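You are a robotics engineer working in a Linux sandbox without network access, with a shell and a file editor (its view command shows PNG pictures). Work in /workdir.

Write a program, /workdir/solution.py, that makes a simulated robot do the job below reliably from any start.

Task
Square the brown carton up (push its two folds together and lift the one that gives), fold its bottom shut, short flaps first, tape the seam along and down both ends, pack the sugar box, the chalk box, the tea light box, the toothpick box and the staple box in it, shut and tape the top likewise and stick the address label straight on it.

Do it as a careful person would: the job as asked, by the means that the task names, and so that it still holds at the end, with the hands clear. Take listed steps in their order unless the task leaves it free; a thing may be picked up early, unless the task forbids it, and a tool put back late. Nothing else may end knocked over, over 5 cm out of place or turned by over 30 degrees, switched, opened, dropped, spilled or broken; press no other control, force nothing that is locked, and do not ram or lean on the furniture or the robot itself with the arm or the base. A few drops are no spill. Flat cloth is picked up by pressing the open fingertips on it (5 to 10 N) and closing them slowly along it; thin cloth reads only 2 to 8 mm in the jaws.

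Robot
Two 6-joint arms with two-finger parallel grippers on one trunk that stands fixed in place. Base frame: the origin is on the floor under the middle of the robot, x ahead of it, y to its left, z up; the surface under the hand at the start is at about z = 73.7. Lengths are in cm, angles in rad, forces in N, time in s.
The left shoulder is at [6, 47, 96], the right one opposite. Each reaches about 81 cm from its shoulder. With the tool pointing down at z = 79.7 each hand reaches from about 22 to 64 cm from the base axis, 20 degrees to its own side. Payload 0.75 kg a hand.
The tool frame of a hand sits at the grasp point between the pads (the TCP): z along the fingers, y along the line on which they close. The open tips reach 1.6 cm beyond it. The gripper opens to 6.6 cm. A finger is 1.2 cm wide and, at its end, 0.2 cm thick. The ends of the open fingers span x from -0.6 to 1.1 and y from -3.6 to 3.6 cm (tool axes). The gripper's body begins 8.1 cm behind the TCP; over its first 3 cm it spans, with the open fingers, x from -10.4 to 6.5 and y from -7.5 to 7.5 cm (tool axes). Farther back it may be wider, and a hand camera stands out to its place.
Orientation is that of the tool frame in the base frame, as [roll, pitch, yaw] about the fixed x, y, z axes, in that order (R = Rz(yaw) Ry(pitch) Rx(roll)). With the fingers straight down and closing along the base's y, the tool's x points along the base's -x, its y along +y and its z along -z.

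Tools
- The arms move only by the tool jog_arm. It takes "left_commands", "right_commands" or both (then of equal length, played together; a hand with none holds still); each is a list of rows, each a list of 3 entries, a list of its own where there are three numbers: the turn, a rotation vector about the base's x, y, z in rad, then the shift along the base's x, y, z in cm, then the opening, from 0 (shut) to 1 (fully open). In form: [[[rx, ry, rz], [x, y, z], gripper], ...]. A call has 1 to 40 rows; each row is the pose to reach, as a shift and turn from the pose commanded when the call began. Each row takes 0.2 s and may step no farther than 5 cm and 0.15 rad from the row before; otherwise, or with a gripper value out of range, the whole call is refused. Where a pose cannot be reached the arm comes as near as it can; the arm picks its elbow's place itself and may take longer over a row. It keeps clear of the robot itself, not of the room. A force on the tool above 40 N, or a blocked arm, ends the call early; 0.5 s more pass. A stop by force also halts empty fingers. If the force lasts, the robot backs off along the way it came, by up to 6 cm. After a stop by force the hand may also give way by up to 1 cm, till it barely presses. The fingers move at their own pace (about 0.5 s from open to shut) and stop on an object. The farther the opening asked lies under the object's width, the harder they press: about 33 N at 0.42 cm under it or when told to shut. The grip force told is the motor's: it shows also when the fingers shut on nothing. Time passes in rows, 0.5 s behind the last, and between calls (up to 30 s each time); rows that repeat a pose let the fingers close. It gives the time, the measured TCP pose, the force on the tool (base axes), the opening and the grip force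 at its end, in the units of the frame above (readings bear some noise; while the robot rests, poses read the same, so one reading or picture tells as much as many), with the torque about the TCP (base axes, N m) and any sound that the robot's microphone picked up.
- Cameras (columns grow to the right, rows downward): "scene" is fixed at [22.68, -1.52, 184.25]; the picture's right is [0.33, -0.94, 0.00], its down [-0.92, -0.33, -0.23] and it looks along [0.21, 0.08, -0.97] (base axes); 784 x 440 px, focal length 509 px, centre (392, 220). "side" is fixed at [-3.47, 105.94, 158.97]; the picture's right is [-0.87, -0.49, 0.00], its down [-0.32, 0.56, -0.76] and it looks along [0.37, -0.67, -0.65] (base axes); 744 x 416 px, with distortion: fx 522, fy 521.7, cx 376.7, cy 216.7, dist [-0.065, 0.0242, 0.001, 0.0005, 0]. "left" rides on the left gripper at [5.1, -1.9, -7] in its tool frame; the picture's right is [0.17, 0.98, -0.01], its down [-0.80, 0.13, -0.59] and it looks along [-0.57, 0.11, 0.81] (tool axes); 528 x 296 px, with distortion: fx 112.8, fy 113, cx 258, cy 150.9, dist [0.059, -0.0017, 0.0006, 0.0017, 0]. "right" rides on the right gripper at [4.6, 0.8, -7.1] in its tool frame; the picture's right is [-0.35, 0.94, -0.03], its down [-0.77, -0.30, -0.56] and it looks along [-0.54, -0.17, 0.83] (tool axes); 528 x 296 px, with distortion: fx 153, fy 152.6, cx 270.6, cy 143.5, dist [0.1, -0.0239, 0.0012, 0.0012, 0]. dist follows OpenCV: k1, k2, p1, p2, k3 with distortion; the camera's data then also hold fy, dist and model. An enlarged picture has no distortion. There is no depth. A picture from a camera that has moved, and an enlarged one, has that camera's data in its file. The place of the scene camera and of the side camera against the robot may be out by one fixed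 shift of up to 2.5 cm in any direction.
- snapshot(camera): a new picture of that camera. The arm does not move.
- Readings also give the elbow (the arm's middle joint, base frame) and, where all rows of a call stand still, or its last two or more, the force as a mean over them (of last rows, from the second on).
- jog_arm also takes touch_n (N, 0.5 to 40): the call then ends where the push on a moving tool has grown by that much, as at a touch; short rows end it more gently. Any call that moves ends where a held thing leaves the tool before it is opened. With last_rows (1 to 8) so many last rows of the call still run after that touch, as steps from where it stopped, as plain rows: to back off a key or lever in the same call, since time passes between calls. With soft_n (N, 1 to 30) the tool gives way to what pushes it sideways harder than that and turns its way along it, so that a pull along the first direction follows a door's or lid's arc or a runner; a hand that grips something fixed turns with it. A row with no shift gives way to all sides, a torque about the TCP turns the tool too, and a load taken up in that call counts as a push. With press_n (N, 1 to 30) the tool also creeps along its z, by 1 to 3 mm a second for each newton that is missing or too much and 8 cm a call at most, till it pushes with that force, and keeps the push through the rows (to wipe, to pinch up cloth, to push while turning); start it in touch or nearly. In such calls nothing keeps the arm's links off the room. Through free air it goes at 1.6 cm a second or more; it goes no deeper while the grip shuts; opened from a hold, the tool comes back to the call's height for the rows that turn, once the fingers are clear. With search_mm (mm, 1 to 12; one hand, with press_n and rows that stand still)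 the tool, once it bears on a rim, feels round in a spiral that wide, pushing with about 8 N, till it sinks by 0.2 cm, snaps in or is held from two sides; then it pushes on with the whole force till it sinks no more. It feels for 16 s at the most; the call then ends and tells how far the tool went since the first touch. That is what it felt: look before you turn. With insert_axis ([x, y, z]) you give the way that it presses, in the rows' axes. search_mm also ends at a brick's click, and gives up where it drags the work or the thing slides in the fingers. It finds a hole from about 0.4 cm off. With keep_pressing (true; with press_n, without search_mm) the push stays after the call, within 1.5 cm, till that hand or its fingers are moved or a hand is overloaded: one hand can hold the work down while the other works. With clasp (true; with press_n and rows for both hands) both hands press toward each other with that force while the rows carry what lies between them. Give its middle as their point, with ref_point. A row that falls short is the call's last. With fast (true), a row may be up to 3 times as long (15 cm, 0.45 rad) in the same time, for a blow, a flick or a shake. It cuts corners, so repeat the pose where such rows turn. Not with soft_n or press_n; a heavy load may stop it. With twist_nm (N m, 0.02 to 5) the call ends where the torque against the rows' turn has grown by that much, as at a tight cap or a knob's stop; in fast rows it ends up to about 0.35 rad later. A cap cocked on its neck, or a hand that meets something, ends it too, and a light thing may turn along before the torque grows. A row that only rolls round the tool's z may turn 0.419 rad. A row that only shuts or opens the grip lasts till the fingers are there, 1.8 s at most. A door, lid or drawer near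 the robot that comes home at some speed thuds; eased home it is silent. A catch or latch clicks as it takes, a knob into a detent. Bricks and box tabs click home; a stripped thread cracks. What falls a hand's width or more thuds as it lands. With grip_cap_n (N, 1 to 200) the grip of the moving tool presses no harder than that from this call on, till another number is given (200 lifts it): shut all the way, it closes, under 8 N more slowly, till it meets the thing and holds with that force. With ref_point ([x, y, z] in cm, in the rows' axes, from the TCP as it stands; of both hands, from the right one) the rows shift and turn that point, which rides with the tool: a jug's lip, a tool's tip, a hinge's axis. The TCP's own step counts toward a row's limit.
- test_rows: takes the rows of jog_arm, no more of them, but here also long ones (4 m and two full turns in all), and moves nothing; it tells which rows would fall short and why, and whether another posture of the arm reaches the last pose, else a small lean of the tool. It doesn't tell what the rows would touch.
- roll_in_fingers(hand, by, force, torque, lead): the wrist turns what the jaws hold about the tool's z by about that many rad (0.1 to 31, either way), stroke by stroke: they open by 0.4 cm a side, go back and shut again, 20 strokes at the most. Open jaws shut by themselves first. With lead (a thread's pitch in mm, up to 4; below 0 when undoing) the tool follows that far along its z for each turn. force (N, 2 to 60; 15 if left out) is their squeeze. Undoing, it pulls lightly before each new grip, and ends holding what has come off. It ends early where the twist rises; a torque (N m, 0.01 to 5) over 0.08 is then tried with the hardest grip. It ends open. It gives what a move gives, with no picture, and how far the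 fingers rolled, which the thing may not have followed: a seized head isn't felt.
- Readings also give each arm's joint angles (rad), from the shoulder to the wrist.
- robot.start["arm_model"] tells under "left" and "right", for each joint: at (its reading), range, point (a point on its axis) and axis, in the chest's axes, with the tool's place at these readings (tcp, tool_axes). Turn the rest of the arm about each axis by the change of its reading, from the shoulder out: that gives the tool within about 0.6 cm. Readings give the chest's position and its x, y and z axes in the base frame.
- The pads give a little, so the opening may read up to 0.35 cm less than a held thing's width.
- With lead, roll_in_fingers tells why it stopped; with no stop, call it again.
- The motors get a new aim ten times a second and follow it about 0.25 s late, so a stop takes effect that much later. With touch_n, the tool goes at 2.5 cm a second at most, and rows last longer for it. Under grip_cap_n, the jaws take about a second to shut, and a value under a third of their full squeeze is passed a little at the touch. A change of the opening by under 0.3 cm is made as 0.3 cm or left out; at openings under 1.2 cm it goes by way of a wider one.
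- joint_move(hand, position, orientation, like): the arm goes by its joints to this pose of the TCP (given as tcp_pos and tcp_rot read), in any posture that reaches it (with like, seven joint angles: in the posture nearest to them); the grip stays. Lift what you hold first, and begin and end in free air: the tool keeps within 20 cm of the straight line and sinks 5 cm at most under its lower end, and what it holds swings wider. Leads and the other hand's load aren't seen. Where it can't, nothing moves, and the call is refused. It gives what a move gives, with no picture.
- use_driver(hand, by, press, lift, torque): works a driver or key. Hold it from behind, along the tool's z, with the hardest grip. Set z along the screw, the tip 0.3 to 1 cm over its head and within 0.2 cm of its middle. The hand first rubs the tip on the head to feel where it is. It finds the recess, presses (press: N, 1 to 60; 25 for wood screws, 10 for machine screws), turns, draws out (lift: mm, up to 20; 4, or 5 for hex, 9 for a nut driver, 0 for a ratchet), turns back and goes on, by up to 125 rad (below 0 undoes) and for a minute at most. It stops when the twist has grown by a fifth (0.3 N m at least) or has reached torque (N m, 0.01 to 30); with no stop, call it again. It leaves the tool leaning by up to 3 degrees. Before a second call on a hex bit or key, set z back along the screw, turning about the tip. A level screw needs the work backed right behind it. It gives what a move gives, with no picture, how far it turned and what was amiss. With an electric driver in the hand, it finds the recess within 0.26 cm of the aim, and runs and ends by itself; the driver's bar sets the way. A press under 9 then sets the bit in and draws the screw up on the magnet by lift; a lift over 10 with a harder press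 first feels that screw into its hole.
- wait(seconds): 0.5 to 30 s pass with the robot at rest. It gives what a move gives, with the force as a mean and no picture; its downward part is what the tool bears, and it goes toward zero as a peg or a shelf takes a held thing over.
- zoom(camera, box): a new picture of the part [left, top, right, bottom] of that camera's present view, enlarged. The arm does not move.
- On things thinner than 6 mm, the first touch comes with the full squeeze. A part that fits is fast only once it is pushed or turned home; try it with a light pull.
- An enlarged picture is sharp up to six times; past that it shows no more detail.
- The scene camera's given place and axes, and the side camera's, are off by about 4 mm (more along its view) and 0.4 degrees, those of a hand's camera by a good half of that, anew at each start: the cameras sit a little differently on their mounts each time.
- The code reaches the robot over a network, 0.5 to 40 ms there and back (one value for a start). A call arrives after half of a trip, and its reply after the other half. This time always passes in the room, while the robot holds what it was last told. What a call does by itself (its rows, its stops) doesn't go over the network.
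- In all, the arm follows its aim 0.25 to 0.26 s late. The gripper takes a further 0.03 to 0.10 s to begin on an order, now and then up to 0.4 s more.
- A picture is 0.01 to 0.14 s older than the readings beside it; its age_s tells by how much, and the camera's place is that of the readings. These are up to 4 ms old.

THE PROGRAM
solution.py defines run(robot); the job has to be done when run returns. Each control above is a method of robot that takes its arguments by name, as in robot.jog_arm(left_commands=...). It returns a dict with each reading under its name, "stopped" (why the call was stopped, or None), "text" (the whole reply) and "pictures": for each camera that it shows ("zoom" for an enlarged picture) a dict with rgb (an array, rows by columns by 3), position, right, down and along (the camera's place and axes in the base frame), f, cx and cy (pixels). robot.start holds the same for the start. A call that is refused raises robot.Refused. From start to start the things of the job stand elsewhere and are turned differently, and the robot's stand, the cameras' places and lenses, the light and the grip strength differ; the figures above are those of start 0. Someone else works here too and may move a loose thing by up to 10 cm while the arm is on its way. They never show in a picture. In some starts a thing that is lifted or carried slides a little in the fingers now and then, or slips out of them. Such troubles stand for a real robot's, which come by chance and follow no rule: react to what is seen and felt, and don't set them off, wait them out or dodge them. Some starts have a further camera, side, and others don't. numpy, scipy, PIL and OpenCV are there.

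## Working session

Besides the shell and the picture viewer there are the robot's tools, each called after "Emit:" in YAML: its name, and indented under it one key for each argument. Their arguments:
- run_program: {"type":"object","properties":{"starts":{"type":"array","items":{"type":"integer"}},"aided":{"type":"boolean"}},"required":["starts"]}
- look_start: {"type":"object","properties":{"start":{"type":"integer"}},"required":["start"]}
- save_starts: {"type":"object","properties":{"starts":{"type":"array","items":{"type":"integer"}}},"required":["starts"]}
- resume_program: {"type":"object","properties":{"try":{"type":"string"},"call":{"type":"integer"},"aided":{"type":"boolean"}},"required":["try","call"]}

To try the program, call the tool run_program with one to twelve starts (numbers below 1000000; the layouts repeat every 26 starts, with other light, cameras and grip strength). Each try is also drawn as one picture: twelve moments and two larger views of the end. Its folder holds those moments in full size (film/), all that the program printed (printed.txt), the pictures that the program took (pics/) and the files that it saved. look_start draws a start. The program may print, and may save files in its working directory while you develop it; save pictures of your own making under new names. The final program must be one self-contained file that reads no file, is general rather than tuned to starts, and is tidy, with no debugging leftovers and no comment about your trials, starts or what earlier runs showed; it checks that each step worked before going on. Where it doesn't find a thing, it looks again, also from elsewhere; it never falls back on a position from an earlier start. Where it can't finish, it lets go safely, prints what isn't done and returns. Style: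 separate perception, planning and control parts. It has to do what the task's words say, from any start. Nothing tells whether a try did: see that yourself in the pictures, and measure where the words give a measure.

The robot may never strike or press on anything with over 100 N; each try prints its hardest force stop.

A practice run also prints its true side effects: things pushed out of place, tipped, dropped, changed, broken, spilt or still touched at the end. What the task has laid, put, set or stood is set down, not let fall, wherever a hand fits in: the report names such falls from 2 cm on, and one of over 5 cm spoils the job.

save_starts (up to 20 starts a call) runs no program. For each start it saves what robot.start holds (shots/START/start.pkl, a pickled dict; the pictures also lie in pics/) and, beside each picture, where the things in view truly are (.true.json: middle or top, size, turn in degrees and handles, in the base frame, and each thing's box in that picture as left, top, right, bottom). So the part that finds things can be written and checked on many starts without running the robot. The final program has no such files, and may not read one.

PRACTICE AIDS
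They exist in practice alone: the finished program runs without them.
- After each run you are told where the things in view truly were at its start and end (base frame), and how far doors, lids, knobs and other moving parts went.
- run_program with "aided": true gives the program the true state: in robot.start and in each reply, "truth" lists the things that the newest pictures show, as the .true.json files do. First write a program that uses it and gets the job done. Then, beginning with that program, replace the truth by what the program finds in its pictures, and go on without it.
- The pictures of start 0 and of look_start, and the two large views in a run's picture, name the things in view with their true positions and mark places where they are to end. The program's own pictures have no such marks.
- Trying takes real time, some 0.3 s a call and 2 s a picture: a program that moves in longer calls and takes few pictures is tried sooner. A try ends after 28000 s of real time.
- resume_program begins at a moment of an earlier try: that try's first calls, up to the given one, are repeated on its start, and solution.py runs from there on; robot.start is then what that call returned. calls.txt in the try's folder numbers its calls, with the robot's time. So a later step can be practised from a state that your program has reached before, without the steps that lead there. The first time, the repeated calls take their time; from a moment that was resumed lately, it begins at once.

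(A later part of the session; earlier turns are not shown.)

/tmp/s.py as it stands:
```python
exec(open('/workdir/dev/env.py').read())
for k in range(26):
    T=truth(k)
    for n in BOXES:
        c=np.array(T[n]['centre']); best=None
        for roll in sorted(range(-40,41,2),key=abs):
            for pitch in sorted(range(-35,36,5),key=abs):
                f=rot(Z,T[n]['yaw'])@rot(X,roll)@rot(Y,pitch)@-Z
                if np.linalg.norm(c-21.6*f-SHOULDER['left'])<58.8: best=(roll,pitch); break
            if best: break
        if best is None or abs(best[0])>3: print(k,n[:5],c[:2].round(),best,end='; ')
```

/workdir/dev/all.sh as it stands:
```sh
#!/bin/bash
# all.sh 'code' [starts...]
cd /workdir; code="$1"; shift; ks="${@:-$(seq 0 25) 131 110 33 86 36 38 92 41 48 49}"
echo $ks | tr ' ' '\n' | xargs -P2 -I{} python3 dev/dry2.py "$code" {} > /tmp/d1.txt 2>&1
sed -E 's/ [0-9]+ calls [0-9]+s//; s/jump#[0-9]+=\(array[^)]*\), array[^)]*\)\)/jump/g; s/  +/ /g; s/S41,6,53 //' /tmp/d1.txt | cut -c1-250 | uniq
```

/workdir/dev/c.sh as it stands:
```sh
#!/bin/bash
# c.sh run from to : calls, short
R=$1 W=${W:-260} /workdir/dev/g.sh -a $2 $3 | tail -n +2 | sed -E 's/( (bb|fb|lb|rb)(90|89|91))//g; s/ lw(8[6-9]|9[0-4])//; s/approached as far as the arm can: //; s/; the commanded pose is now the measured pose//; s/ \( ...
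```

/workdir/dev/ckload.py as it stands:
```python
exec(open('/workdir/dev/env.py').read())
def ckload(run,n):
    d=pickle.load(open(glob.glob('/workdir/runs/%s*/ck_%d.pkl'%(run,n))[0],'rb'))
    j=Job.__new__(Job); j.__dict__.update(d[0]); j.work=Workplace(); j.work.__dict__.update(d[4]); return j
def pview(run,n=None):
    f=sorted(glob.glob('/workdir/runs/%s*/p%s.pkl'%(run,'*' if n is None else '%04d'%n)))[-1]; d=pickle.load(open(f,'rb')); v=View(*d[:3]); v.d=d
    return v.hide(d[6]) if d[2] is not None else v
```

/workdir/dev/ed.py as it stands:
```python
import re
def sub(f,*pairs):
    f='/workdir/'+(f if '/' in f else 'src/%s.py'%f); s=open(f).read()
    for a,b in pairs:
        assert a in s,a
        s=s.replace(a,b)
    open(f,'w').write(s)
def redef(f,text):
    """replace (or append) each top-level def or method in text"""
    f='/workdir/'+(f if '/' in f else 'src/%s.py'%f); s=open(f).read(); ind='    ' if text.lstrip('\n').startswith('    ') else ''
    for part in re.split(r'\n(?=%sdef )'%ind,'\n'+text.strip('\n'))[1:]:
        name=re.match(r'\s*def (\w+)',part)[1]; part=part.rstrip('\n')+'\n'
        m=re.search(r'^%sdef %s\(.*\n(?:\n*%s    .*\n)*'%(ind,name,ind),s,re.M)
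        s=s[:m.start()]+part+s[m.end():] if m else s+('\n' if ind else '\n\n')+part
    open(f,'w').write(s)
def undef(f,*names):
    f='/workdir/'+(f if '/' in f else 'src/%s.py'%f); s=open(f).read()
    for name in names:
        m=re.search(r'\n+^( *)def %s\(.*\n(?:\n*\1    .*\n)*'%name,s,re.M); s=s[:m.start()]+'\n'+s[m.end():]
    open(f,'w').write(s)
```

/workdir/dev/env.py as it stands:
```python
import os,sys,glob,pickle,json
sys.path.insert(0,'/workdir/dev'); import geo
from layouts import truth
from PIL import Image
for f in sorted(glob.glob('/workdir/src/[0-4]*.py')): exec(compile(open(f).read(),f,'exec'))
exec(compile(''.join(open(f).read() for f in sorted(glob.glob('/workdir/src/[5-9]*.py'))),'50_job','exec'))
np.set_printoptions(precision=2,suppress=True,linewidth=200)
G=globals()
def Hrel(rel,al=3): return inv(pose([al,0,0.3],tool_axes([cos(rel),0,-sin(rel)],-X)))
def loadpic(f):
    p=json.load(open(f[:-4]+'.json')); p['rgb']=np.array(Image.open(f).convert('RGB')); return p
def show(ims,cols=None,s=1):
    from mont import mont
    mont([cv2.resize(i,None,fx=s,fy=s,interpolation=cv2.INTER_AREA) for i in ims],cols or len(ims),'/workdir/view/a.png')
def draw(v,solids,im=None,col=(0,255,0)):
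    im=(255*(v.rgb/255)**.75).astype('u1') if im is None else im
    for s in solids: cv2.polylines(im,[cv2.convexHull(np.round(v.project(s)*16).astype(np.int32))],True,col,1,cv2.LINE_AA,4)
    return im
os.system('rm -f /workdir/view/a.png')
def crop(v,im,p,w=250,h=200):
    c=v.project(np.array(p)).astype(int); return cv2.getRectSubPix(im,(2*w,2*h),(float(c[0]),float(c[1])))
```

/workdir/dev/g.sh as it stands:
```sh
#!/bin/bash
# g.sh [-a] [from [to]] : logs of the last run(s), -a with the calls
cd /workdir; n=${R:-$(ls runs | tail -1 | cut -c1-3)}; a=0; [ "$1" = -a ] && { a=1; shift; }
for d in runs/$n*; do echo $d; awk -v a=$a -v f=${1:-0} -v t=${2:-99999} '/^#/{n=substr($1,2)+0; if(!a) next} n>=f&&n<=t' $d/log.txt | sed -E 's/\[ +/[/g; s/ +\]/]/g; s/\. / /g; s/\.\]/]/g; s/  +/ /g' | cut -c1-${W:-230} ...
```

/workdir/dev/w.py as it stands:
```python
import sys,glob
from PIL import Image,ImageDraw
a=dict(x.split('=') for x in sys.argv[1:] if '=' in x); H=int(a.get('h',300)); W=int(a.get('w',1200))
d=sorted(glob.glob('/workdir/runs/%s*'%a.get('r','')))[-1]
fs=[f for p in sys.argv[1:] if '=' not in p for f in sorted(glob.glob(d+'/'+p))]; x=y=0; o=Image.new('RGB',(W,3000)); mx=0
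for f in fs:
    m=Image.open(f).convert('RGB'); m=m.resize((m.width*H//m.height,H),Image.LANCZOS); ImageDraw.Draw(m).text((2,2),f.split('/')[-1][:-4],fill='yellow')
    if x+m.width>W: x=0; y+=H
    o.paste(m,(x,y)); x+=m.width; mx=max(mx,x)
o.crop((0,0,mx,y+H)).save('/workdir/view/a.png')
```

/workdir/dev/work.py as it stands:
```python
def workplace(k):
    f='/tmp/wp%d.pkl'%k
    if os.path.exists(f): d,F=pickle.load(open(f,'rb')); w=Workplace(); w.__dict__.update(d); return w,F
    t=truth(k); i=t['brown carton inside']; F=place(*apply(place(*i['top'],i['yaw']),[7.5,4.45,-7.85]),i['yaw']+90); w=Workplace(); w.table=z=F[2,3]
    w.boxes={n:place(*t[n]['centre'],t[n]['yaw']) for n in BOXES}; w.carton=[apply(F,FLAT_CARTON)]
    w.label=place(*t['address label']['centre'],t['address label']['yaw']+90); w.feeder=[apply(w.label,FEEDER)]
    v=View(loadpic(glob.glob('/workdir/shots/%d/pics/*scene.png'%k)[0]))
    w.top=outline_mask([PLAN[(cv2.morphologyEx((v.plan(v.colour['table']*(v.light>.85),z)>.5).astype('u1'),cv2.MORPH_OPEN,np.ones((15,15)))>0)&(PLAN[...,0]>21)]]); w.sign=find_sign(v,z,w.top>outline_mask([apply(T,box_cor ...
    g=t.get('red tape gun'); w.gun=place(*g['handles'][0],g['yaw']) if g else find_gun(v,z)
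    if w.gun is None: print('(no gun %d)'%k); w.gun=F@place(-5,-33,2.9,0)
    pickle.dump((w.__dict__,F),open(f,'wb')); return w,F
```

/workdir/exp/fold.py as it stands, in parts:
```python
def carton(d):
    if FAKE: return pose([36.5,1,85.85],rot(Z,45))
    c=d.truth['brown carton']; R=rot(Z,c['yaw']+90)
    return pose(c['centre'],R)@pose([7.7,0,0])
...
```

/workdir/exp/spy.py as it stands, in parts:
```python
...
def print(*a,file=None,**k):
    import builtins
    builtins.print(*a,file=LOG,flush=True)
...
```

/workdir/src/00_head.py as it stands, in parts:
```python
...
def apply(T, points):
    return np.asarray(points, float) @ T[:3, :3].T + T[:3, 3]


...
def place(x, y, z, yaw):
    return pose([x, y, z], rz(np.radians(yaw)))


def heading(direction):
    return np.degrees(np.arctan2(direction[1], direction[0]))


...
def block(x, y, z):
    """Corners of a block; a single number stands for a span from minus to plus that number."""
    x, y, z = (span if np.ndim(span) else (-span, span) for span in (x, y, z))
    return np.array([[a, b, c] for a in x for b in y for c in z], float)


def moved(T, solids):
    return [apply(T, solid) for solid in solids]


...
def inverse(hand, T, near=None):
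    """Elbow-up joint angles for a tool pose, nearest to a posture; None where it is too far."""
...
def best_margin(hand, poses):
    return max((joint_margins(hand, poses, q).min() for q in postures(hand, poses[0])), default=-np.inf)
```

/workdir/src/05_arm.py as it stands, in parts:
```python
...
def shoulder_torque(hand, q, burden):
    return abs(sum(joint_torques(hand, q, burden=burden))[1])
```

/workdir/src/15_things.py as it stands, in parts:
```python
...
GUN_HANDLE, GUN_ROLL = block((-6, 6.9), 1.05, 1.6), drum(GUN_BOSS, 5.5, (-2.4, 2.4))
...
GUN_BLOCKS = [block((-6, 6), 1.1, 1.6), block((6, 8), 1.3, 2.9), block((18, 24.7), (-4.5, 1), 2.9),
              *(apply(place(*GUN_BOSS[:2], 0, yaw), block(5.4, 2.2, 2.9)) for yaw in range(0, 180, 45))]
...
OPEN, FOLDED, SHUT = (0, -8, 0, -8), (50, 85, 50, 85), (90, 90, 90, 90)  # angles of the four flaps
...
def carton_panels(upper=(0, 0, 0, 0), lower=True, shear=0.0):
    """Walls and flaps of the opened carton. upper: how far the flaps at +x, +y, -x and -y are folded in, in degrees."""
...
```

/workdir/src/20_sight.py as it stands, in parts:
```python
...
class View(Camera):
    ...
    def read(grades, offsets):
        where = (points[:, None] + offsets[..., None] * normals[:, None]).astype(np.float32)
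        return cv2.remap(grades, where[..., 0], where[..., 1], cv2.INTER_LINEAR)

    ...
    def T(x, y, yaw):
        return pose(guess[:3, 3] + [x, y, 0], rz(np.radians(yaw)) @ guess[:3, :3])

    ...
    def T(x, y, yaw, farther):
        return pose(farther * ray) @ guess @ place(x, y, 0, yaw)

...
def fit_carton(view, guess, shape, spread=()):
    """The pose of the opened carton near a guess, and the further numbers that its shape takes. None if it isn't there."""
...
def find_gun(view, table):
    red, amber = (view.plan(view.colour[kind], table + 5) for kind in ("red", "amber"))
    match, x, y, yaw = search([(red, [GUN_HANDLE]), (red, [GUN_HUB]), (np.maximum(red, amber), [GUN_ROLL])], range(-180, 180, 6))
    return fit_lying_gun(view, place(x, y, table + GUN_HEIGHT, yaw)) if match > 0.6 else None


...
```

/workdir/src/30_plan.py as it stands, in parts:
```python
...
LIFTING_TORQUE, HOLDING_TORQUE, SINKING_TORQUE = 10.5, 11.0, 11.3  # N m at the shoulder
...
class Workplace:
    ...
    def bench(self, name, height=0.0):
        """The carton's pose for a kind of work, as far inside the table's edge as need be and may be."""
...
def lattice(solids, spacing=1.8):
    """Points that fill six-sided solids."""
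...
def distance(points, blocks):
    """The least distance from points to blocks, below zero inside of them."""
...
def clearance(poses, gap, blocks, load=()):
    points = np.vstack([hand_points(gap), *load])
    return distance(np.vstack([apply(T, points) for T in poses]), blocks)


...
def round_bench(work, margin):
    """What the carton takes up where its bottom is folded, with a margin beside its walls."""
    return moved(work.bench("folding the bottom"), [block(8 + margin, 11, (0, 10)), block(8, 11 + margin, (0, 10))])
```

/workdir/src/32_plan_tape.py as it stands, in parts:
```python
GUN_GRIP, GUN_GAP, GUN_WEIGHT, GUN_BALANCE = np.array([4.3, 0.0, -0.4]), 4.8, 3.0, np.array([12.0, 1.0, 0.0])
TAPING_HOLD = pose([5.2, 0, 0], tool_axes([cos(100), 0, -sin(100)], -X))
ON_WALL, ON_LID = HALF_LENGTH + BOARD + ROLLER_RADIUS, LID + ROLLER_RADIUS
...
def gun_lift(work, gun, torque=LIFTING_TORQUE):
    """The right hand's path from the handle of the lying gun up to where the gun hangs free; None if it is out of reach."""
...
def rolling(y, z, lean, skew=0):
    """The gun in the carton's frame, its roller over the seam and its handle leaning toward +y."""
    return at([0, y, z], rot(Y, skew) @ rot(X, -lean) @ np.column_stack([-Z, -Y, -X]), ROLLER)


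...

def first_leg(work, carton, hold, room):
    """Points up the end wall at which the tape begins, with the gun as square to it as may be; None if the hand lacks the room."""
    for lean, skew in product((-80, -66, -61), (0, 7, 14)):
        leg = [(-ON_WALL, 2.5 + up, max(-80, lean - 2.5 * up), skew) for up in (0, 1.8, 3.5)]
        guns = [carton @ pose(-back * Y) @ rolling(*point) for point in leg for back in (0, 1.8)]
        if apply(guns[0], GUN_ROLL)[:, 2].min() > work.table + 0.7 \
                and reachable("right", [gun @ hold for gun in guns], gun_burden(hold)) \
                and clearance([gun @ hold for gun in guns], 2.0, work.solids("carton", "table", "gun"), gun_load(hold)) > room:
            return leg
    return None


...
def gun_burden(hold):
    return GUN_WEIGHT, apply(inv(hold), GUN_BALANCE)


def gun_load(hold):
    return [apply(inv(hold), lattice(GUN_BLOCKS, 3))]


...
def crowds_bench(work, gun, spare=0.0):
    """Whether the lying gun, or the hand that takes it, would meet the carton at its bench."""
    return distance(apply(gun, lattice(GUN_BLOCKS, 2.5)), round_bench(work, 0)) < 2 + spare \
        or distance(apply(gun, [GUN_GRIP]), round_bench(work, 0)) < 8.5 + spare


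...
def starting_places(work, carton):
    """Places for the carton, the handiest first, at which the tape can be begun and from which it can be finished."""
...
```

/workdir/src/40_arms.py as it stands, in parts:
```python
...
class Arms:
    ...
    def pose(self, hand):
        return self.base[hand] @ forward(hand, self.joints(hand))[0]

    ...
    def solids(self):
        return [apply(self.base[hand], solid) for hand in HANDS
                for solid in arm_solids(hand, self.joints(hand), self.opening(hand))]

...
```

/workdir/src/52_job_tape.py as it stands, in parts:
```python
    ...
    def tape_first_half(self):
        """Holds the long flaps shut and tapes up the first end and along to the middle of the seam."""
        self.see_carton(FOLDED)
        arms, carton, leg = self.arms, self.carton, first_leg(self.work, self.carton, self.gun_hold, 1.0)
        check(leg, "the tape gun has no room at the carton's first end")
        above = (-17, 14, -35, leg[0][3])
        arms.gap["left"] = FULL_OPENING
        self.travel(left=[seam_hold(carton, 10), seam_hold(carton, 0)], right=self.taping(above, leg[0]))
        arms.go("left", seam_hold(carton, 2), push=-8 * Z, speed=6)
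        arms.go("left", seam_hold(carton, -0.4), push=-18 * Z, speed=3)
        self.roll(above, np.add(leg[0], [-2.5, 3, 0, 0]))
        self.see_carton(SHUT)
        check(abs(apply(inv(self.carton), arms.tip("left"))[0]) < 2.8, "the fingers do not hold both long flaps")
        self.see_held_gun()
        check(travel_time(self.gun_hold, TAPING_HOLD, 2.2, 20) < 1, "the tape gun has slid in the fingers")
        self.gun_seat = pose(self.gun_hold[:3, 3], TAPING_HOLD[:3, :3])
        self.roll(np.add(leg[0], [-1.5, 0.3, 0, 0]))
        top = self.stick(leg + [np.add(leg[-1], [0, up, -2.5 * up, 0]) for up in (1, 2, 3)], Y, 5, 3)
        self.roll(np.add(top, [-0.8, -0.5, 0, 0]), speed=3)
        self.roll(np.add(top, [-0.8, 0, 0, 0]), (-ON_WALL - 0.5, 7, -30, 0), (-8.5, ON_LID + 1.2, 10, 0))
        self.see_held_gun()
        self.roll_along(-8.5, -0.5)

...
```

```bash
cd /workdir && dev/c.sh 139_start67 66 85 | cut -c1-150; ls runs/139_start67/p01[89]*.pkl runs/139_start67/p02[0-3]*.pkl; python3 - <<'P'
exec(open('/workdir/dev/ckload.py').read())
j=ckload('139_start67',181); w=j.work
print(j.carton[:3,3],heading(j.carton[:3,0]),w.gun[:3,3],heading(w.gun[:3,0]),j.gun_home[:3,3],j.bench[:3,3])
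v=pview('139_start67',185); im=draw(v,moved(w.gun,GUN_BLOCKS)); print([ (k,t['centre'],t['yaw']) for k,t in v.d[3].items() if 'gun' in k]); print(find_gun(v,w.table))
show([im])
P
```

```text
#67 r [51.5 -7.9 86.6] e [-.2 .4 0] F [-6 -4 1] o 4.8 | C[43 25.5 74.6] -85 0
#68 r [51.9 -8.2 86.8] e [.2 .1 .2] F [-6 -7 -1] o 4.8 | C[43 25.5 74.6] -85 0
#69 r [52 -8.2 86.7] e [.3 .1 .1] F [1 1 2] o 4.8 | C[43 25.5 74.6] -85 0
#70 r [51.5 -8.6 85.6] e [-.2 -.3 -1.1] F [7 6 1] o 4.8 | C[43 25.5 74.6] -85 0
#71 r [52.9 -8.6 80.6] e [0 -.5 .1] F [-6 -6 1] o 4.8 | C[43 25.5 74.6] -85 0
#72 r [52.8 -8.6 80.2] e [-.1 -.6 0] F [-7 -6 5] o 4.8 | C[43 25.5 74.6] -85 0
#73 r [52.9 -8.5 80.2] e [.1 -.5 .4] F [-5 -2 8] o 4.8 | C[43 25.5 74.6] -85 0
#74 r [52.8 -8.2 80.2] e [-.1 -.1 .4] F [1 2 7] o 2.8 | C[43 25.5 74.6] -85 0
#75 r [56.4 -11.7 80.2] e [-.5 .4 .3] F [-8 -5 3] o 2.8 | lw2 C[43 25.5 74.6] -85 0
#76 r [56.1 -11.4 80.2] e [-.7 .7 .3] F [-3 -2 1] o 4.8 | lw2 C[43 25.5 74.6] -85 0
#77 r [55.4 -12.6 86.8] e [-.3 -.4 .1] F [1 1 -3] o 4.8 | C[43 25.5 74.6] -85 0
#78 r [9.9 -76 105.8] e [-.1 0 -.2] F [1 -4 1] o 4.8 | C[43 25.5 74.6] -85 0
#83 l [42.2 37.1 81.8] e [-.2 .1 .1] F [0 -1 2] o .0 r [45.7 2.6 86.1] e [-.8 .1 3.5] F [-5 -6 -1] o 6.5 | lw2 C[43 25.5 74.6] -85 0
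#84 l [42.2 37.1 81.8] e [-.2 .1 .1] F [0 0 2] o .0 r [46.3 3 83] e [-.1 .4 .5] F [-7 -8 -1] o 6.5 | lw2 C[43 25.5 74.6] -85 0
runs/139_start67/p0181.pkl
runs/139_start67/p0182.pkl
runs/139_start67/p0186.pkl
runs/139_start67/p0190.pkl
runs/139_start67/p0192.pkl
runs/139_start67/p0195.pkl
runs/139_start67/p0198.pkl
runs/139_start67/p0205.pkl
runs/139_start67/p0214.pkl
runs/139_start67/p0216.pkl
runs/139_start67/p0227.pkl
runs/139_start67/p0231.pkl
[37.5  -1.42 87.33] 40.219931956267786 [ 43.9  -16.45  77.58] 6.757652206680407 [ 40.46 -12.6   77.58] [36.8   1.   87.33]Traceback (most recent call last):
  File "<stdin>", line 4, in <module>
  File "<string>", line 6, in pview
IndexError: list index out of range
```

```bash
cd /workdir && python3 - <<'P'
exec(open('/workdir/dev/ckload.py').read())
j=ckload('139_start67',181); w=j.work
v=pview('139_start67',186); im=draw(v,moved(w.gun,GUN_BLOCKS)); print([ (k,t['centre'],t['yaw']) for k,t in v.d[3].items() if 'gun' in k]); print(find_gun(v,w.table))
print(crowds_bench(w,w.gun), distance(apply(w.gun,[GUN_GRIP]),round_bench(w,0)), clearance(gun_lift(w,w.gun),GUN_GAP,w.carton))
show([im])
P
```

```text
[('red tape gun', [53.2, -13.7, 77.3], 6.0)]
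None
False 9.021565614144432 -0.17441112853472288
```

View /workdir/view/a.png

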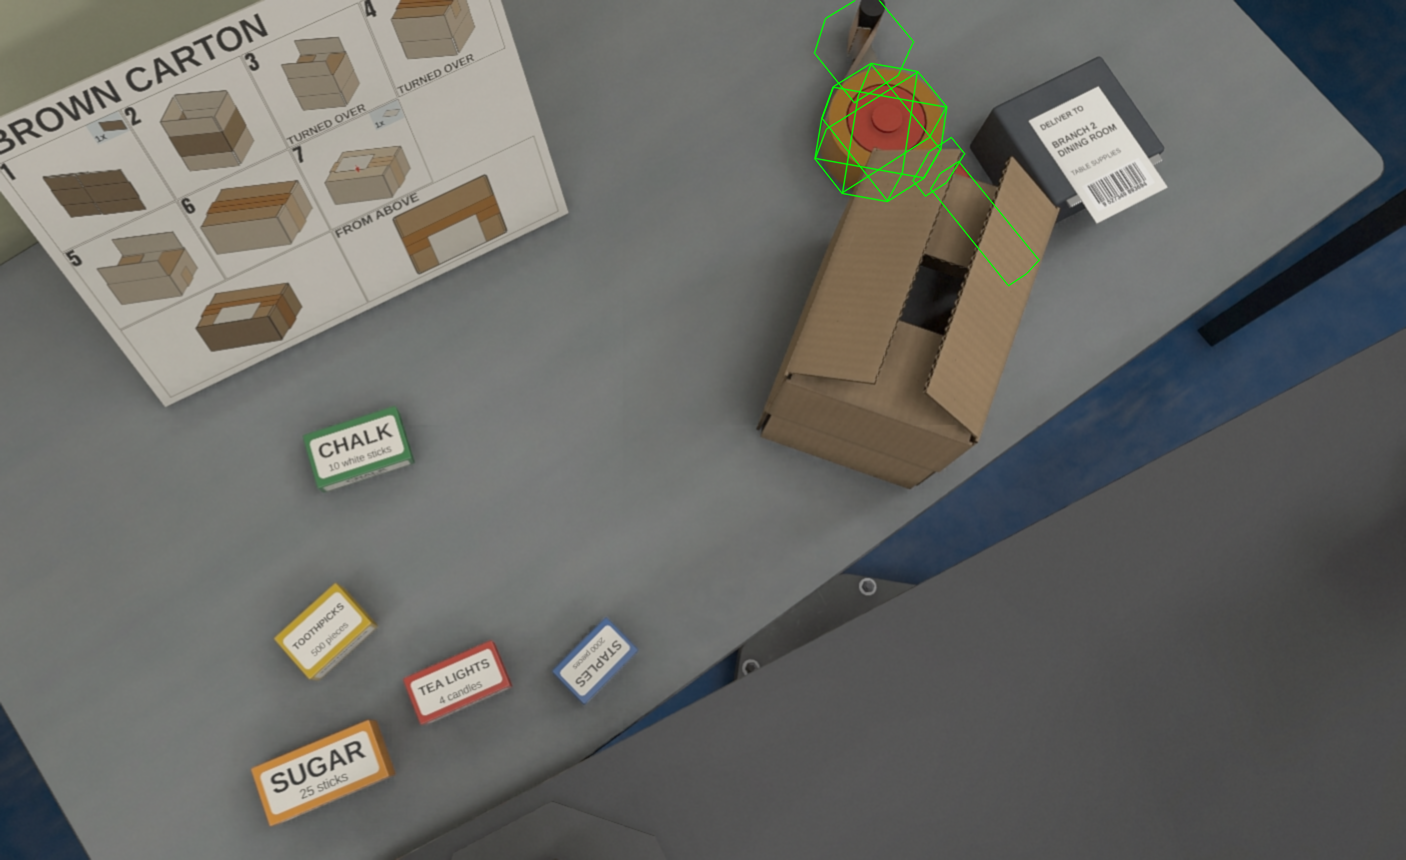

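```bash
cd /workdir && python3 - <<'P'
exec(open('/workdir/dev/env.py').read()); exec(open('/workdir/dev/work.py').read())
o=[]
for k in [*range(26),131,110,33,86,36,38,92,41,48,49]:
    w,F=workplace(k); p=gun_lift(w,w.gun) or gun_lift(w,w.gun,12)
    tall=moved(w.bench("folding the bottom"),[block(8,11,(0,22))])
    o.append((round(distance(apply(w.gun,[GUN_GRIP]),round_bench(w,0)),1),k,round(distance(apply(w.gun,lattice(GUN_BLOCKS,2.5)),round_bench(w,0)),1),p and round(clearance(p,GUN_GAP,tall),1)))
print(*['%.1f(%d) g%.1f h%s;'%x for x in sorted(o)[:14]])
P
```

```text
3.9(41) g-0.2 h-4.9; 7.2(19) g2.6 h-1.6; 8.3(22) g5.6 h-0.7; 8.7(38) g2.3 h2.8; 9.8(18) g-0.3 h4.6; 9.8(86) g4.2 h0.6; 10.6(7) g5.6 h1.6; 11.1(49) g2.8 h1.2; 12.3(14) g9.9 h4.2; 12.6(1) g8.4 h5.1; 12.7(8) g10.4 h4.5; 12.8(25) g5.3 h5.7; 14.5(16) g8.7 h7.0; 15.0(0) g11.7 h5.4;
```

```bash
cd /workdir && dev/c.sh 139_start67 613 630 | cut -c1-150 | awk 'NR%3==0'; python3 - <<'P'
exec(open('/workdir/dev/ckload.py').read())
j=ckload('139_start67',552); w=j.work
f=lambda T:'%.1f,%.1f,%.0f'%(*T[:2,3],heading(T[:3,0]))
print(f(j.carton)); P=list(islice(starting_places(w,j.carton),12)); print([f(T) for T in P])
def detail(carton,hold=TAPING_HOLD):
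    o=[]
    for lean, skew in product((-80, -66, -61), (0, 7, 14)):
        leg = [(-ON_WALL, 2.5 + up, max(-80, lean - 2.5 * up), skew) for up in (0, 1.8, 3.5)]
        guns = [carton @ pose(-back * Y) @ rolling(*point) for point in leg for back in (0, 1.8)]
        p=[gun @ hold for gun in guns]
        o.append('%d/%d z%.1f m%.2f c%.1f'%(lean,skew,apply(guns[0], GUN_ROLL)[:, 2].min()-w.table,best_margin('right',p),clearance(p, 2.0, w.solids("carton", "table", "gun"), gun_load(hold))))
    print(f(carton),*o[3:],sep='; ')
detail(P[0]); detail(P[0]@place(-.3,-.3,0,2)); detail(P[0]@place(0,0,-.3,0))
P
```

```text
#620 r [58.3 -31.8 83.8] e [.2 .1 .2] F [-2 0 1] o 4.8 | bt50 ft53 lt87 C[47.8 4.5 79.7] -44 90
#624 r [59.5 -30.6 75.6] e [0 -.2 -.1] F [-6 -2 3] o 4.8 | bt50 ft53 C[47.8 4.5 79.7] -44 90
#627 r [42.3 -31.9 106.6] e [.1 0 -.1] F [-3 -1 -7] o 2.2 | bt50 ft53 lt87 C[47.8 4.5 79.7] -44 90
#630 r [43.2 -31.4 122.1] e [.1 .1 -.1] F [-3 0 -3] o 2.2 | bt50 C[47.8 4.5 79.7] -44 90
36.9,-0.4,44
['42.5,-1.0,45', '34.0,14.0,40', '37.0,16.0,30', '34.0,16.0,40', '34.0,16.0,35', '34.0,16.0,30', '34.0,18.0,30', '34.0,20.0,30']
42.5,-1.0,45; -66/0 z1.4 m0.32 c-0.5; -66/7 z1.2 m0.38 c1.6; -66/14 z1.0 m0.42 c2.4; -61/0 z2.4 m0.36 c0.7; -61/7 z2.2 m0.41 c2.5; -61/14 z2.0 m0.45 c3.1
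42.5,-1.4,47; -66/0 z1.4 m0.30 c-0.3; -66/7 z1.2 m0.36 c1.7; -66/14 z1.0 m0.40 c3.1; -61/0 z2.4 m0.34 c0.7; -61/7 z2.2 m0.39 c2.9; -61/14 z2.0 m0.42 c3.6
42.5,-1.0,45; -66/0 z1.1 m0.32 c-0.6; -66/7 z0.9 m0.37 c1.3; -66/14 z0.7 m0.41 c2.3; -61/0 z2.1 m0.35 c0.4; -61/7 z1.9 m0.40 c2.4; -61/14 z1.7 m0.44 c2.9
```

```bash
cd /workdir && ls runs/139_start67/p05[6-9]*.pkl | tr '\n' ' ' | sed 's/runs.139_start67.//g'; python3 - <<'P'
exec(open('/workdir/dev/ckload.py').read())
j=ckload('139_start67',552); w=j.work
f=lambda T:'%.1f,%.1f,%.1f,%.0f'%(*T[:3,3],heading(T[:3,0]))
g=next(starting_places(w,j.carton))
def detail(carton,hold=TAPING_HOLD):
    o=[]
    for lean, skew in product((-80, -66, -61), (0, 7, 14)):
        leg = [(-ON_WALL, 2.5 + up, max(-80, lean - 2.5 * up), skew) for up in (0, 1.8, 3.5)]
        guns = [carton @ pose(-back * Y) @ rolling(*point) for point in leg for back in (0, 1.8)]
        p=[gun @ hold for gun in guns]
        o.append('%d/%d z%.1f m%.2f c%.1f'%(lean,skew,apply(guns[0], GUN_ROLL)[:, 2].min()-w.table,best_margin('right',p),clearance(p, 2.0, w.solids("carton", "table", "gun"), gun_load(hold)))+' f%.1f'%clearance(p, 2.0, w.feeder, gun_load(hold)))
    print(f(carton),*o[3:],sep='; ')
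for n in (564,581):
    v=pview('139_start67',n); r=fit_carton(v,g,lambda shear,*more: carton_panels(np.add(FOLDED,more),False,shear),[4]+[25]*4); print(r[1]); detail(r[0]); g=r[0]
P
```

```text
p0564.pkl p0568.pkl p0572.pkl p0581.pkl p0592.pkl [np.float64(0.3746365890724861), np.float64(1.7725652362890516), np.float64(5.303992933996134), np.float64(0.2572432017577505), np.float64(1.402711925724296)]
42.3,-1.0,80.1,46; -66/0 z1.4 m0.31 c-0.5 f-0.5; -66/7 z1.2 m0.37 c1.7 f1.7; -66/14 z1.0 m0.41 c2.6 f2.6; -61/0 z2.4 m0.35 c0.7 f0.7; -61/7 z2.2 m0.40 c2.8 f2.8; -61/14 z2.0 m0.44 c3.3 f3.3
[np.float64(0.3648196141059133), np.float64(1.7800039408393022), np.float64(6.137982048550142), np.float64(0.49707360291507136), np.float64(1.6845494415539288)]
42.3,-1.0,80.1,46; -66/0 z1.4 m0.31 c-0.5 f-0.5; -66/7 z1.2 m0.37 c1.7 f1.7; -66/14 z1.0 m0.41 c2.6 f2.6; -61/0 z2.4 m0.35 c0.7 f0.7; -61/7 z2.2 m0.40 c2.8 f2.8; -61/14 z2.0 m0.44 c3.3 f3.3
```

```bash
cd /workdir && python3 - <<'P'
exec(open('/workdir/dev/ckload.py').read())
j=ckload('139_start67',552); w=j.work
g=next(starting_places(w,j.carton))
def detail(carton,hold=TAPING_HOLD):
    o=[]
    for lean, skew in product((-80, -66, -61), (0, 7, 14)):
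        leg = [(-ON_WALL, 2.5 + up, max(-80, lean - 2.5 * up), skew) for up in (0, 1.8, 3.5)]
        guns = [carton @ pose(-back * Y) @ rolling(*point) for point in leg for back in (0, 1.8)]
        o.append('%d/%d %.2f'%(lean,skew,max(shoulder_torque('right',inverse('right',gun@hold),gun_burden(hold)) for gun in guns)))
    print(*o,sep='; ')
detail(g)
v=pview('139_start67',581); r=fit_carton(v,g,lambda shear,*more: carton_panels(np.add(FOLDED,more),False,shear),[4]+[25]*4); detail(r[0]); print(first_leg(w,r[0],TAPING_HOLD,1.0))
P
```

```text
-80/0 10.58; -80/7 10.52; -80/14 10.49; -66/0 10.46; -66/7 10.47; -66/14 10.52; -61/0 10.41; -61/7 10.44; -61/14 10.51
-80/0 10.67; -80/7 10.61; -80/14 10.58; -66/0 10.55; -66/7 10.57; -66/14 10.61; -61/0 10.50; -61/7 10.53; -61/14 10.60
None
```

```bash
cd /workdir && python3 - <<'P'
exec(open('dev/ed.py').read())
sub('32_plan_tape',('def first_leg(work, carton, hold, room):','def first_leg(work, carton, hold, room, torque=LIFTING_TORQUE):'),
('[gun @ hold for gun in guns], gun_burden(hold)) \\','[gun @ hold for gun in guns], gun_burden(hold), torque=torque) \\'),
('round_bench(work, 0)) < 8.5 + spare','round_bench(work, 0)) < 11 + 2 * spare'))
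sub('52_job_tape',('first_leg(self.work, self.carton, self.gun_hold, 1.0)','first_leg(self.work, self.carton, self.gun_hold, 1.0, HOLDING_TORQUE)'))
P
dev/c.sh 139_start64 596 616 | cut -c1-190; python3 dev/w.py r=139_start64 h=260 'v*legs.png' 'v*end.png'; for p in 1 2; do PERT=$p dev/all.sh 'whole(j)' 49 41 19 22 38 86 7 18; done
```

```text
#596 l [48 -6.6 85.4] e [-.2 0 .1] F [-4 4 14] o .0 | bt90 ft90 lt90 rt90 C[54.1 -3.8 79.5] -37 90
 held#597 [4.1 0 .7] rel110 G[4 .1 1] rel110 tw1 ca0
#598 r [24.1 11.5 89.1] e [-.1 .1 -.2] F [-2 -5 -2] o 2.2 | bt90 ft90 lt90 C[54.1 -3.8 79.5] -37 90
#599 r [25.6 10.9 88.9] e [1.2 -.3 -.4] F [-2 4 -4] o 2.2 | bt90 ft90 lt90 C[54.1 -3.9 79.5] -37 90
 !599 heard: rip
#600 r [25.2 10.5 88.2] e [0 -.2 -1] F [-3 8 -7] o 2.2 | bt90 ft90 lt90 C[54.1 -3.9 79.5] -37 90
#601 r [25.3 10.5 87.5] e [-.1 0 -.2] F [-5 0 -1] o 2.2 | bt90 ft90 lt90 C[54.1 -3.9 79.5] -37 90
 !601 heard: rip
#602 r [25.3 10.5 85.8] e [-.1 0 -.3] F [-6 0 0] o 2.2 | bt90 ft90 lt90 C[54.1 -3.9 79.5] -37 90
 !602 heard: rip
r-RR
#603 r [25.4 10.7 85.7] e [1.2 -.8 -1] F [-2 -3 -5] o 2.2 | bt90 ft90 lt90 C[54.1 -3.9 79.5] -37 90
 !603 right hand out of reach, row 2 (row 2: the arm would meet the robot's body; short by .4 cm and .0 rad) [-.76, .85, 1.18, -1.14, .54, 1.0] [1.28, .73, 1.88, -.02, -.95, -1.46]
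#604 r [25.4 10.7 85.7] e [1.2 -.8 -1] F [-2 -3 -4] o 2.2 | bt90 ft90 lt90 C[54.1 -3.9 79.5] -37 90
 !604 right hand out of reach, row 1 (row 1: the arm would meet the robot's body; short by 2.2 cm and .087 rad) [-.76, .85, 1.18, -1.14, .54, 1.0] [1.28, .73, 1.88, -.02, -.95, -1.46]
#605 l [48.1 -6.7 87.8] e [-.2 0 .2] F [0 -2 -3] o .0 | bt90 ft90 lt90 C[54.1 -3.9 79.5] -37 90
#606 l [46.6 7.3 105.6] e [.1 -.1 0] F [6 -4 0] o .0 | bt90 ft90 lt90 C[54.1 -3.9 79.5] -37 90
#607 l [9.9 76 106] e [-.1 0 -0] F [0 5 1] o .0 | bt90 ft90 lt90 C[54.1 -3.9 79.5] -37 90
#608 r [38.4 1.9 100.6] e [.4 .4 1.2] F [0 0 -10] o 2.2 | bt90 ft90 lt90 C[54.1 -3.9 79.5] -37 90
 !608 heard: snap
#609 r [43.9 -30.6 117.1] e [.5 .7 1.4] F [5 1 -4] o 2.2 | bt90 ft90 lt90 C[54.1 -3.9 79.5] -37 90
#611 r [43.9 -30.6 117.1] e [.5 .7 1.3] F [5 2 -3] o 2.2 | bt90 ft90 lt90 rt90 C[54.1 -3.9 79.5] -37 90
#612 r [46.2 -31.3 109.8] e [3.9 .5 3.1] F [-5 -1 -7] o 2.2 | bt90 ft90 lt90 rt90 C[54.1 -3.9 79.5] -37 90
 !612 right hand out of reach, row 11 (row 11: joint 6 at its end; short by .6 cm and .105 rad) [1.42, -.2, 1.75, .01, 1.6, -.11] [.46, -.22, 1.8, 2.93, -.9, -3.05]
#613 | bt90 ft90 lt90 rt90 C[54.1 -3.9 79.5] -37 90
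#614 r [42.3 -31.9 106.8] e [0 -0 .2] F [-2 -1 -6] o 2.2 | bt90 ft90 lt90 rt90 C[54.1 -3.9 79.5] -37 90
#615 r [61.5 -38 101.4] e [-.1 -.1 -.1] F [-7 0 -7] o 2.2 | bt90 ft90 rt90 C[54.1 -3.9 79.5] -37 90
#616 r [61.2 -38 87.3] e [-.4 -.1 -.3] F [1 0 -2] o 2.2 | bt90 ft90 rt90 C[54.1 -3.9 79.5] -37 90
h3 P45,-7,47 S42,-4,48 P49,-12,49 S42,6,53 LIFT0 49 pack_box/l/tq=10.7
h6 P48,-8,48 Trying again: the toothpick box cannot be taken from above.
Trying again: the toothpick box cannot be taken from above.
FAIL [('whole', 35), ('whole', 12), ('fill', 923), ('pack', 831), ('persist', 80), ('<lambda>', 831)] Halt: the toothpick box cannot be taken from above
19
LIFT1 P44,-5,47 S34,14,40 P56,-8,50 LIFT0 b4 41 push_folds/r/elbow=0.4 lift_gun/r/tq=10.8 pack_box/l/tq=10.8 roll/r/tq=10.9 push_carton/l/jump push_carton/r/tq=10.7 tape_second_half/r/tq=10.8
b8 P45,-9,44 P49,-9,50 b22 22 pack_box/l/tq=10.9
b10 P47,-8,46 S38,-0,48 S37,10,45 FAIL [('whole', 35), ('whole', 12), ('tape_top', 932), ('tape', 776), ('persist', 74), ('tape_seam', 769)] TypeError: 'NoneType' object is not subscriptable
38 pack_box/l/tq=10.8 roll/r/tq=10.8
h3 P47,-8,46 S38,-0,48 P49,-10,48 h17 86 pack_box/l/tq=10.9
h6 P46,-8,46 P53,-10,54 h1 7 pack_box/l/tq=11.0
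h6 P45,-9,44 S38,-0,48 P50,-10,48 LIFT0 18 pack_box/l/tq=10.9 slide_carton/r/elbow=0.41
h3 P46,-7,47 S42,-4,48 P49,-10,49 S42,6,53 LIFT0 49 upend/l/elbow=0.41 pack_box/l/tq=11.0
h6 P45,-7,47 Trying again: the toothpick box cannot be taken from above.
Trying again: the toothpick box cannot be taken from above.
FAIL [('whole', 35), ('whole', 12), ('fill', 923), ('pack', 831), ('persist', 80), ('<lambda>', 831)] Halt: the toothpick box cannot be taken from above
19
b8 P44,-8,46 P48,-12,45 LIFT0 22 tape_second_half/l/j5=0.0 peel_label/r/hit=-0.2
b10 P47,-9,45 S37,10,45 P56,-6,52 LIFT0 38 pack_box/l/tq=10.8 push_carton/l/jump roll/r/tq=10.8 tape_second_half/r/tq=10.8 slide_carton/r/elbow=0.4
LIFT1 P45,-5,51 S34,14,40 P55,-9,47 LIFT0 LIFT0 LIFT0 LIFT0 LIFT0 FAIL [('whole', 35), ('whole', 12), ('return_gun', 952)] Halt: the tape gun is not back in its place
41 push_folds/r/elbow=0.4 lift_gun/r/tq=10.8 pack_box/l/tq=11.1 pack_box/l/j1=0.01 roll/r/tq=11.1 push_carton/l/jump push_carton/r/tq=10.9 tape_second_half/r/tq=11.0
h3 P45,-7,47 S38,-0,48 P48,-10,47 h21 86 draw_box/l/j1=0.01 pack_box/l/tq=10.9 pack_box/l/elbow=0.41
h6 P46,-8,47 P50,-11,46 h6 7 pack_box/l/tq=10.7
h6 P45,-8,45 S38,-0,48 P49,-11,45 LIFT0 18 pack_box/l/tq=10.7
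```

View /workdir/view/a.png

```text
The path /workdir/view/a.png does not exist. Please provide a valid path.
```

```bash
cd /workdir && ls view | head; ls runs/139_start64/*.png; python3 dev/w.py r=139_start64 h=260 'v*legs.png' 'v*end.png'; ls -la view; grep -n "view/" dev/env.py | head
```

```text
scenes0.png
scenes12.png
scenes18.png
scenes24.png
scenes6.png
runs/139_start64/film.png
runs/139_start64/v0133_carton.png
runs/139_start64/v0148_carton.png
runs/139_start64/v0159_carton.png
runs/139_start64/v0170_carton.png
runs/139_start64/v0195_carton.png
runs/139_start64/v0196_carton.png
runs/139_start64/v0214_carton.png
runs/139_start64/v0219_carton.png
runs/139_start64/v0220_gun.png
runs/139_start64/v0228_gun.png
runs/139_start64/v0244_carton.png
runs/139_start64/v0263_gun.png
runs/139_start64/v0275_carton.png
runs/139_start64/v0284_carton.png
runs/139_start64/v0287_carton.png
runs/139_start64/v0300_carton.png
runs/139_start64/v0315_carton.png
runs/139_start64/v0328_carton.png
runs/139_start64/v0335_carton.png
runs/139_start64/v0370_carton.png
runs/139_start64/v0407_carton.png
runs/139_start64/v0435_carton.png
runs/139_start64/v0462_carton.png
runs/139_start64/v0482_carton.png
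runs/139_start64/v0495_carton.png
runs/139_start64/v0506_carton.png
runs/139_start64/v0531_carton.png
runs/139_start64/v0532_carton.png
runs/139_start64/v0552_carton.png
runs/139_start64/v0557_carton.png
runs/139_start64/v0558_gun.png
runs/139_start64/v0566_gun.png
runs/139_start64/v0581_carton.png
runs/139_start64/v0597_gun.png
runs/139_start64/v0610_carton.png
runs/139_start64/v0621_carton.png
runs/139_start64/v0632_carton.png
runs/139_start64/v0649_carton.png
runs/139_start64/v0686_carton.png
runs/139_start64/v0744_end.png
runs/139_start64/v0745_carton.png
runs/139_start64/v0753_legs.png
total 11652
drwxr-xr-x  2 agent agent    4096 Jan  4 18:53 .
drwxr-xr-x 11 agent agent    4096 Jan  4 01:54 ..
-rw-r--r--  1 agent agent  195616 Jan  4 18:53 a.png
-rw-r--r--  1 agent agent 2622507 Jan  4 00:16 scenes0.png
-rw-r--r--  1 agent agent 2760458 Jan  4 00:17 scenes12.png
-rw-r--r--  1 agent agent 2735422 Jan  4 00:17 scenes18.png
-rw-r--r--  1 agent agent  889445 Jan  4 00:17 scenes24.png
-rw-r--r--  1 agent agent 2711077 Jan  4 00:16 scenes6.png
14:    mont([cv2.resize(i,None,fx=s,fy=s,interpolation=cv2.INTER_AREA) for i in ims],cols or len(ims),'/workdir/view/a.png')
19:os.system('rm -f /workdir/view/a.png')
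```

View /workdir/view/a.png

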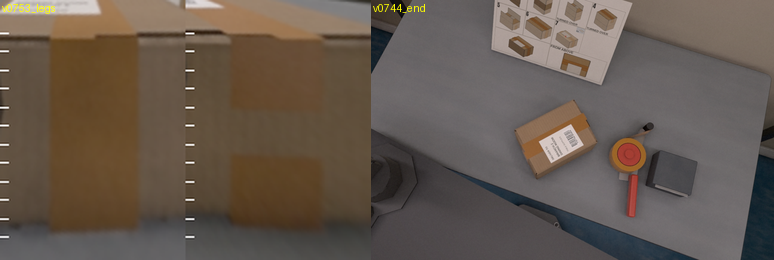

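```bash
cd /workdir && cat src/33_plan_label.py src/56_job_label.py; python3 - <<'P'
exec(open('/workdir/dev/env.py').read()); exec(open('/workdir/dev/work.py').read())
o=[]
for k in [*range(26),131,110,33,86,36,38,92,41,48,49]:
    w,F=workplace(k); c=moved(w.bench("labelling",5),[block(8,11,5)])
    o.append((round(distance(apply(w.gun,lattice(GUN_BLOCKS,2.5)),c),1),k))
print(*['%.1f(%d)'%x for x in sorted(o)[:10]])
w,F=workplace(38); w.boxes={}
for c in (place(37,10,w.table+5.4,45),place(37.3,10.3,w.table+5.4,46)):
    o=[];hold=TAPING_HOLD
    for lean, skew in product((-80, -66, -61), (0, 7, 14)):
        leg = [(-ON_WALL, 2.5 + up, max(-80, lean - 2.5 * up), skew) for up in (0, 1.8, 3.5)]
        guns = [c @ pose(-back * Y) @ rolling(*point) for point in leg for back in (0, 1.8)]; p=[g@hold for g in guns]
        o.append('%d/%d t%.2f m%.2f c%.1f'%(lean,skew,max(shoulder_torque('right',inverse('right',T),gun_burden(hold)) for T in p),best_margin('right',p),clearance(p, 2.0, w.solids("carton", "table", "gun"), gun_load(hold))))
    print(*o[3:],sep='; ')
P
```

```text
LABEL_PLACE = place(-3.1, 0, LID, 90)
DROOP = pose([-0.2, 0, -1.4], rot(X, 11) @ rot(Y, 19))  # how the label hangs from its corner


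def label_grip(bearing, bracket, pitch=0):
    """The right hand, in the label's frame, holding the left corner of its free end."""
    return at([np.interp(bearing, [-90, -60, -20], [-4.8, -4.3, -5.0]), 2.0, 0],
              rot(Z, bearing) @ tool_axes([cos(pitch), 0, -sin(pitch)], bracket * Y))


def peeling(label, grip):
    """The right hand's path to the label and off the feeder with it."""
    return [raised(backed(label @ grip, 4), 9), backed(label @ grip, 4), label @ grip, label @ pose([-1, 0, 4]) @ grip,
            raised(label @ grip, 16)]


def label_grips(work, carton):
    """The grip that takes the label, and the same grip with the hand level, which lays it on the carton."""
    blocks, body = work.solids("gun", "carton", "feeder"), [apply(carton, block(8, 11, LID))]
    for room, pitch, bearing, bracket in product((1, 0), (10, 15, 20), (-60, -75, -90, -45, -95, -100, -32, -20), (1, -1)):
        grip, level = label_grip(bearing, bracket, pitch), label_grip(bearing, bracket)
        taking, laying = peeling(work.label, grip), [raised(backed(carton @ LABEL_PLACE @ level, back), 1.4) for back in (0, 4)]
        if reachable("right", taking) and reachable("right", laying) \
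                and min(clearance(taking, 0.0, blocks + body), clearance(laying, 0.0, blocks + work.feeder)) > room:
            return grip, level
    raise Halt("the label is out of reach")


def label_room(work, carton, goal):
    """Where the carton and the right hand will pass till the label is on."""
    poses = sliding(work, "right", carton, goal)[1:-1:3] + peeling(work.label, label_grips(work, goal)[0])[1:3]
    return [apply(blend(carton, goal, share), block(9, 12, LID))
            for share in (0.3, 0.6, 1)] + [part for T in poses for part in moved(T, hand_solids(3))]


def dabbing(x, up):
    """The left hand over a place along the laid label."""
    return at([x, 0, up], tool_axes([-sin(25), 0, -cos(25)], -X), [-0.6, 0, 1.6])

    # Labelling

    def peel_label(self):
        """Takes the label off the feeder. Returns the tool's pose in the frame of the label as it will be laid."""
        arms, work = self.arms, self.work
        self.look_over_table()
        work.label = self.seek("label", lambda view: find_label(view, work.table))
        grip, level = label_grips(work, self.carton)
        path, arms.gap["right"] = peeling(work.label, grip), 3.0
        self.travel(right=path)
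        arms.go("right", path[1], speed=8)
        arms.settle("right")
        arms.go("right", path[2], speed=4)
        arms.go("right", gap=0, hold=4, grip_cap_n=200)
        arms.go("right", path[3:], speed=4)
        return level

    def show_label(self, level):
        """Brings the label over the carton. Returns the tool's pose in the label's frame, or None if it isn't in the fingers."""
        arms, over = self.arms, raised(self.carton @ LABEL_PLACE, 7)
        arms.go("right", gap=0, hold=2)
        self.travel(right=[raised(over @ level, 6), raised(over @ level, -6)], load=[apply(inv(level) @ DROOP, LABEL)])
        arms.go("right", over @ level, speed=6)
        arms.settle("right")
        self.see_carton(SHUT)
        seen = fit_label(self.sight.look([apply(over, LABEL)], 4, 0.08), over @ DROOP)
        if seen is None:
            return None
        return inv(place(*seen[:2, 3], over[2, 3], heading(seen[:3, 1]) - 90)) @ over @ level

    def lay_label(self, hold):
        """Lays the label along the seam, holds it while the fingers slide out, and presses it down. Returns where it is seen then."""
        def dab(x, gap):
            arms.go("left", [raised(arms.aim["left"], 1.5), label @ dabbing(x, 1.5)], gap=gap, push=0 * Z, speed=6)
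            arms.go("left", label @ dabbing(x, -0.2), push=-10 * Z, speed=4, hold=1)

        arms, label = self.arms, self.carton @ LABEL_PLACE
        arms.go("right", [label @ pose([x, 0, up]) @ hold for x, up in ((0.4, 3.5), (0, 1.4))], speed=3)
        arms.gap["left"] = 0.0
        self.travel(left=[label @ dabbing(4, 6), label @ dabbing(-5, 0)])
        for x in (3.9, 2.6):
            dab(x, 0.0)
        arms.shift("right", 0.7 * Z, gap=1.5, hold=3, speed=2)
        arms.go("right", [backed(arms.aim["right"], 4), raised(backed(arms.aim["right"], 5), 6)], speed=3)
        self.park("right")
        for gap, x in product((0.0, 5.0), np.linspace(4.6, -4.6, 6)):
            dab(x, gap)
        arms.shift("left", 6 * Z, push=0 * Z)
        self.park()
        self.see_carton(SHUT)
        return fit_label(self.sight.look(self.work.carton, 2, 0.08), self.carton @ LABEL_PLACE)
1.7(41) 3.5(38) 4.3(18) 6.7(19) 9.1(25) 9.8(22) 10.4(3) 10.7(86) 11.0(16) 11.7(1)
-66/0 t10.46 m0.31 c0.5; -66/7 t10.48 m0.37 c2.3; -66/14 t10.53 m0.41 c2.1; -61/0 t10.41 m0.35 c1.4; -61/7 t10.46 m0.40 c2.8; -61/14 t10.54 m0.44 c3.5
-66/0 t10.64 m0.30 c0.4; -66/7 t10.66 m0.35 c2.6; -66/14 t10.71 m0.39 c3.0; -61/0 t10.59 m0.33 c1.2; -61/7 t10.63 m0.38 c3.5; -61/14 t10.72 m0.42 c4.2
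```

```bash
cd /workdir && sed -i 's/\[2:8\]/[4:12]/' dev/dry2.py && PERT=1 python3 dev/dry2.py '
try: whole(j)
finally:
    c=j.carton; w=j.work; print(c[:3,3],heading(c[:3,0]),w.table)
    o=[];hold=j.gun_hold
    for lean, skew in product((-80, -66, -61), (0, 7, 14)):
        leg = [(-ON_WALL, 2.5 + up, max(-80, lean - 2.5 * up), skew) for up in (0, 1.8, 3.5)]
        guns = [c @ pose(-back * Y) @ rolling(*point) for point in leg for back in (0, 1.8)]; p=[g@hold for g in guns]
        o.append("%d/%d t%.2f m%.2f c%.1f"%(lean,skew,max(shoulder_torque("right",inverse("right",T),gun_burden(hold)) for T in p),best_margin("right",p),clearance(p, 2.0, w.solids("carton", "table", "gun"), gun_load(hold))))
    print(*o[3:],sep="; ")' 38
```

```text
b10 P47,-8,46 S38,-0,48 S37,10,45 [36.69 10.27 79.3 ] 47.81112059773762 73.85000000000001
-66/0 t10.77 m0.28 c0.2; -66/7 t10.80 m0.33 c2.5; -66/14 t10.85 m0.37 c4.0; -61/0 t10.72 m0.32 c1.3; -61/7 t10.77 m0.36 c3.6; -61/14 t10.86 m0.40 c5.0
FAIL [('tape_top', 932), ('tape', 776), ('persist', 74), ('tape_seam', 769), ('tape_second_half', 742), ('<lambda>', 27), ('<lambda>', 25)] TypeError: 'NoneType' object is not subscriptable
38 381 calls 1013s pack_box/l/tq=10.8 roll/r/tq=10.8
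```

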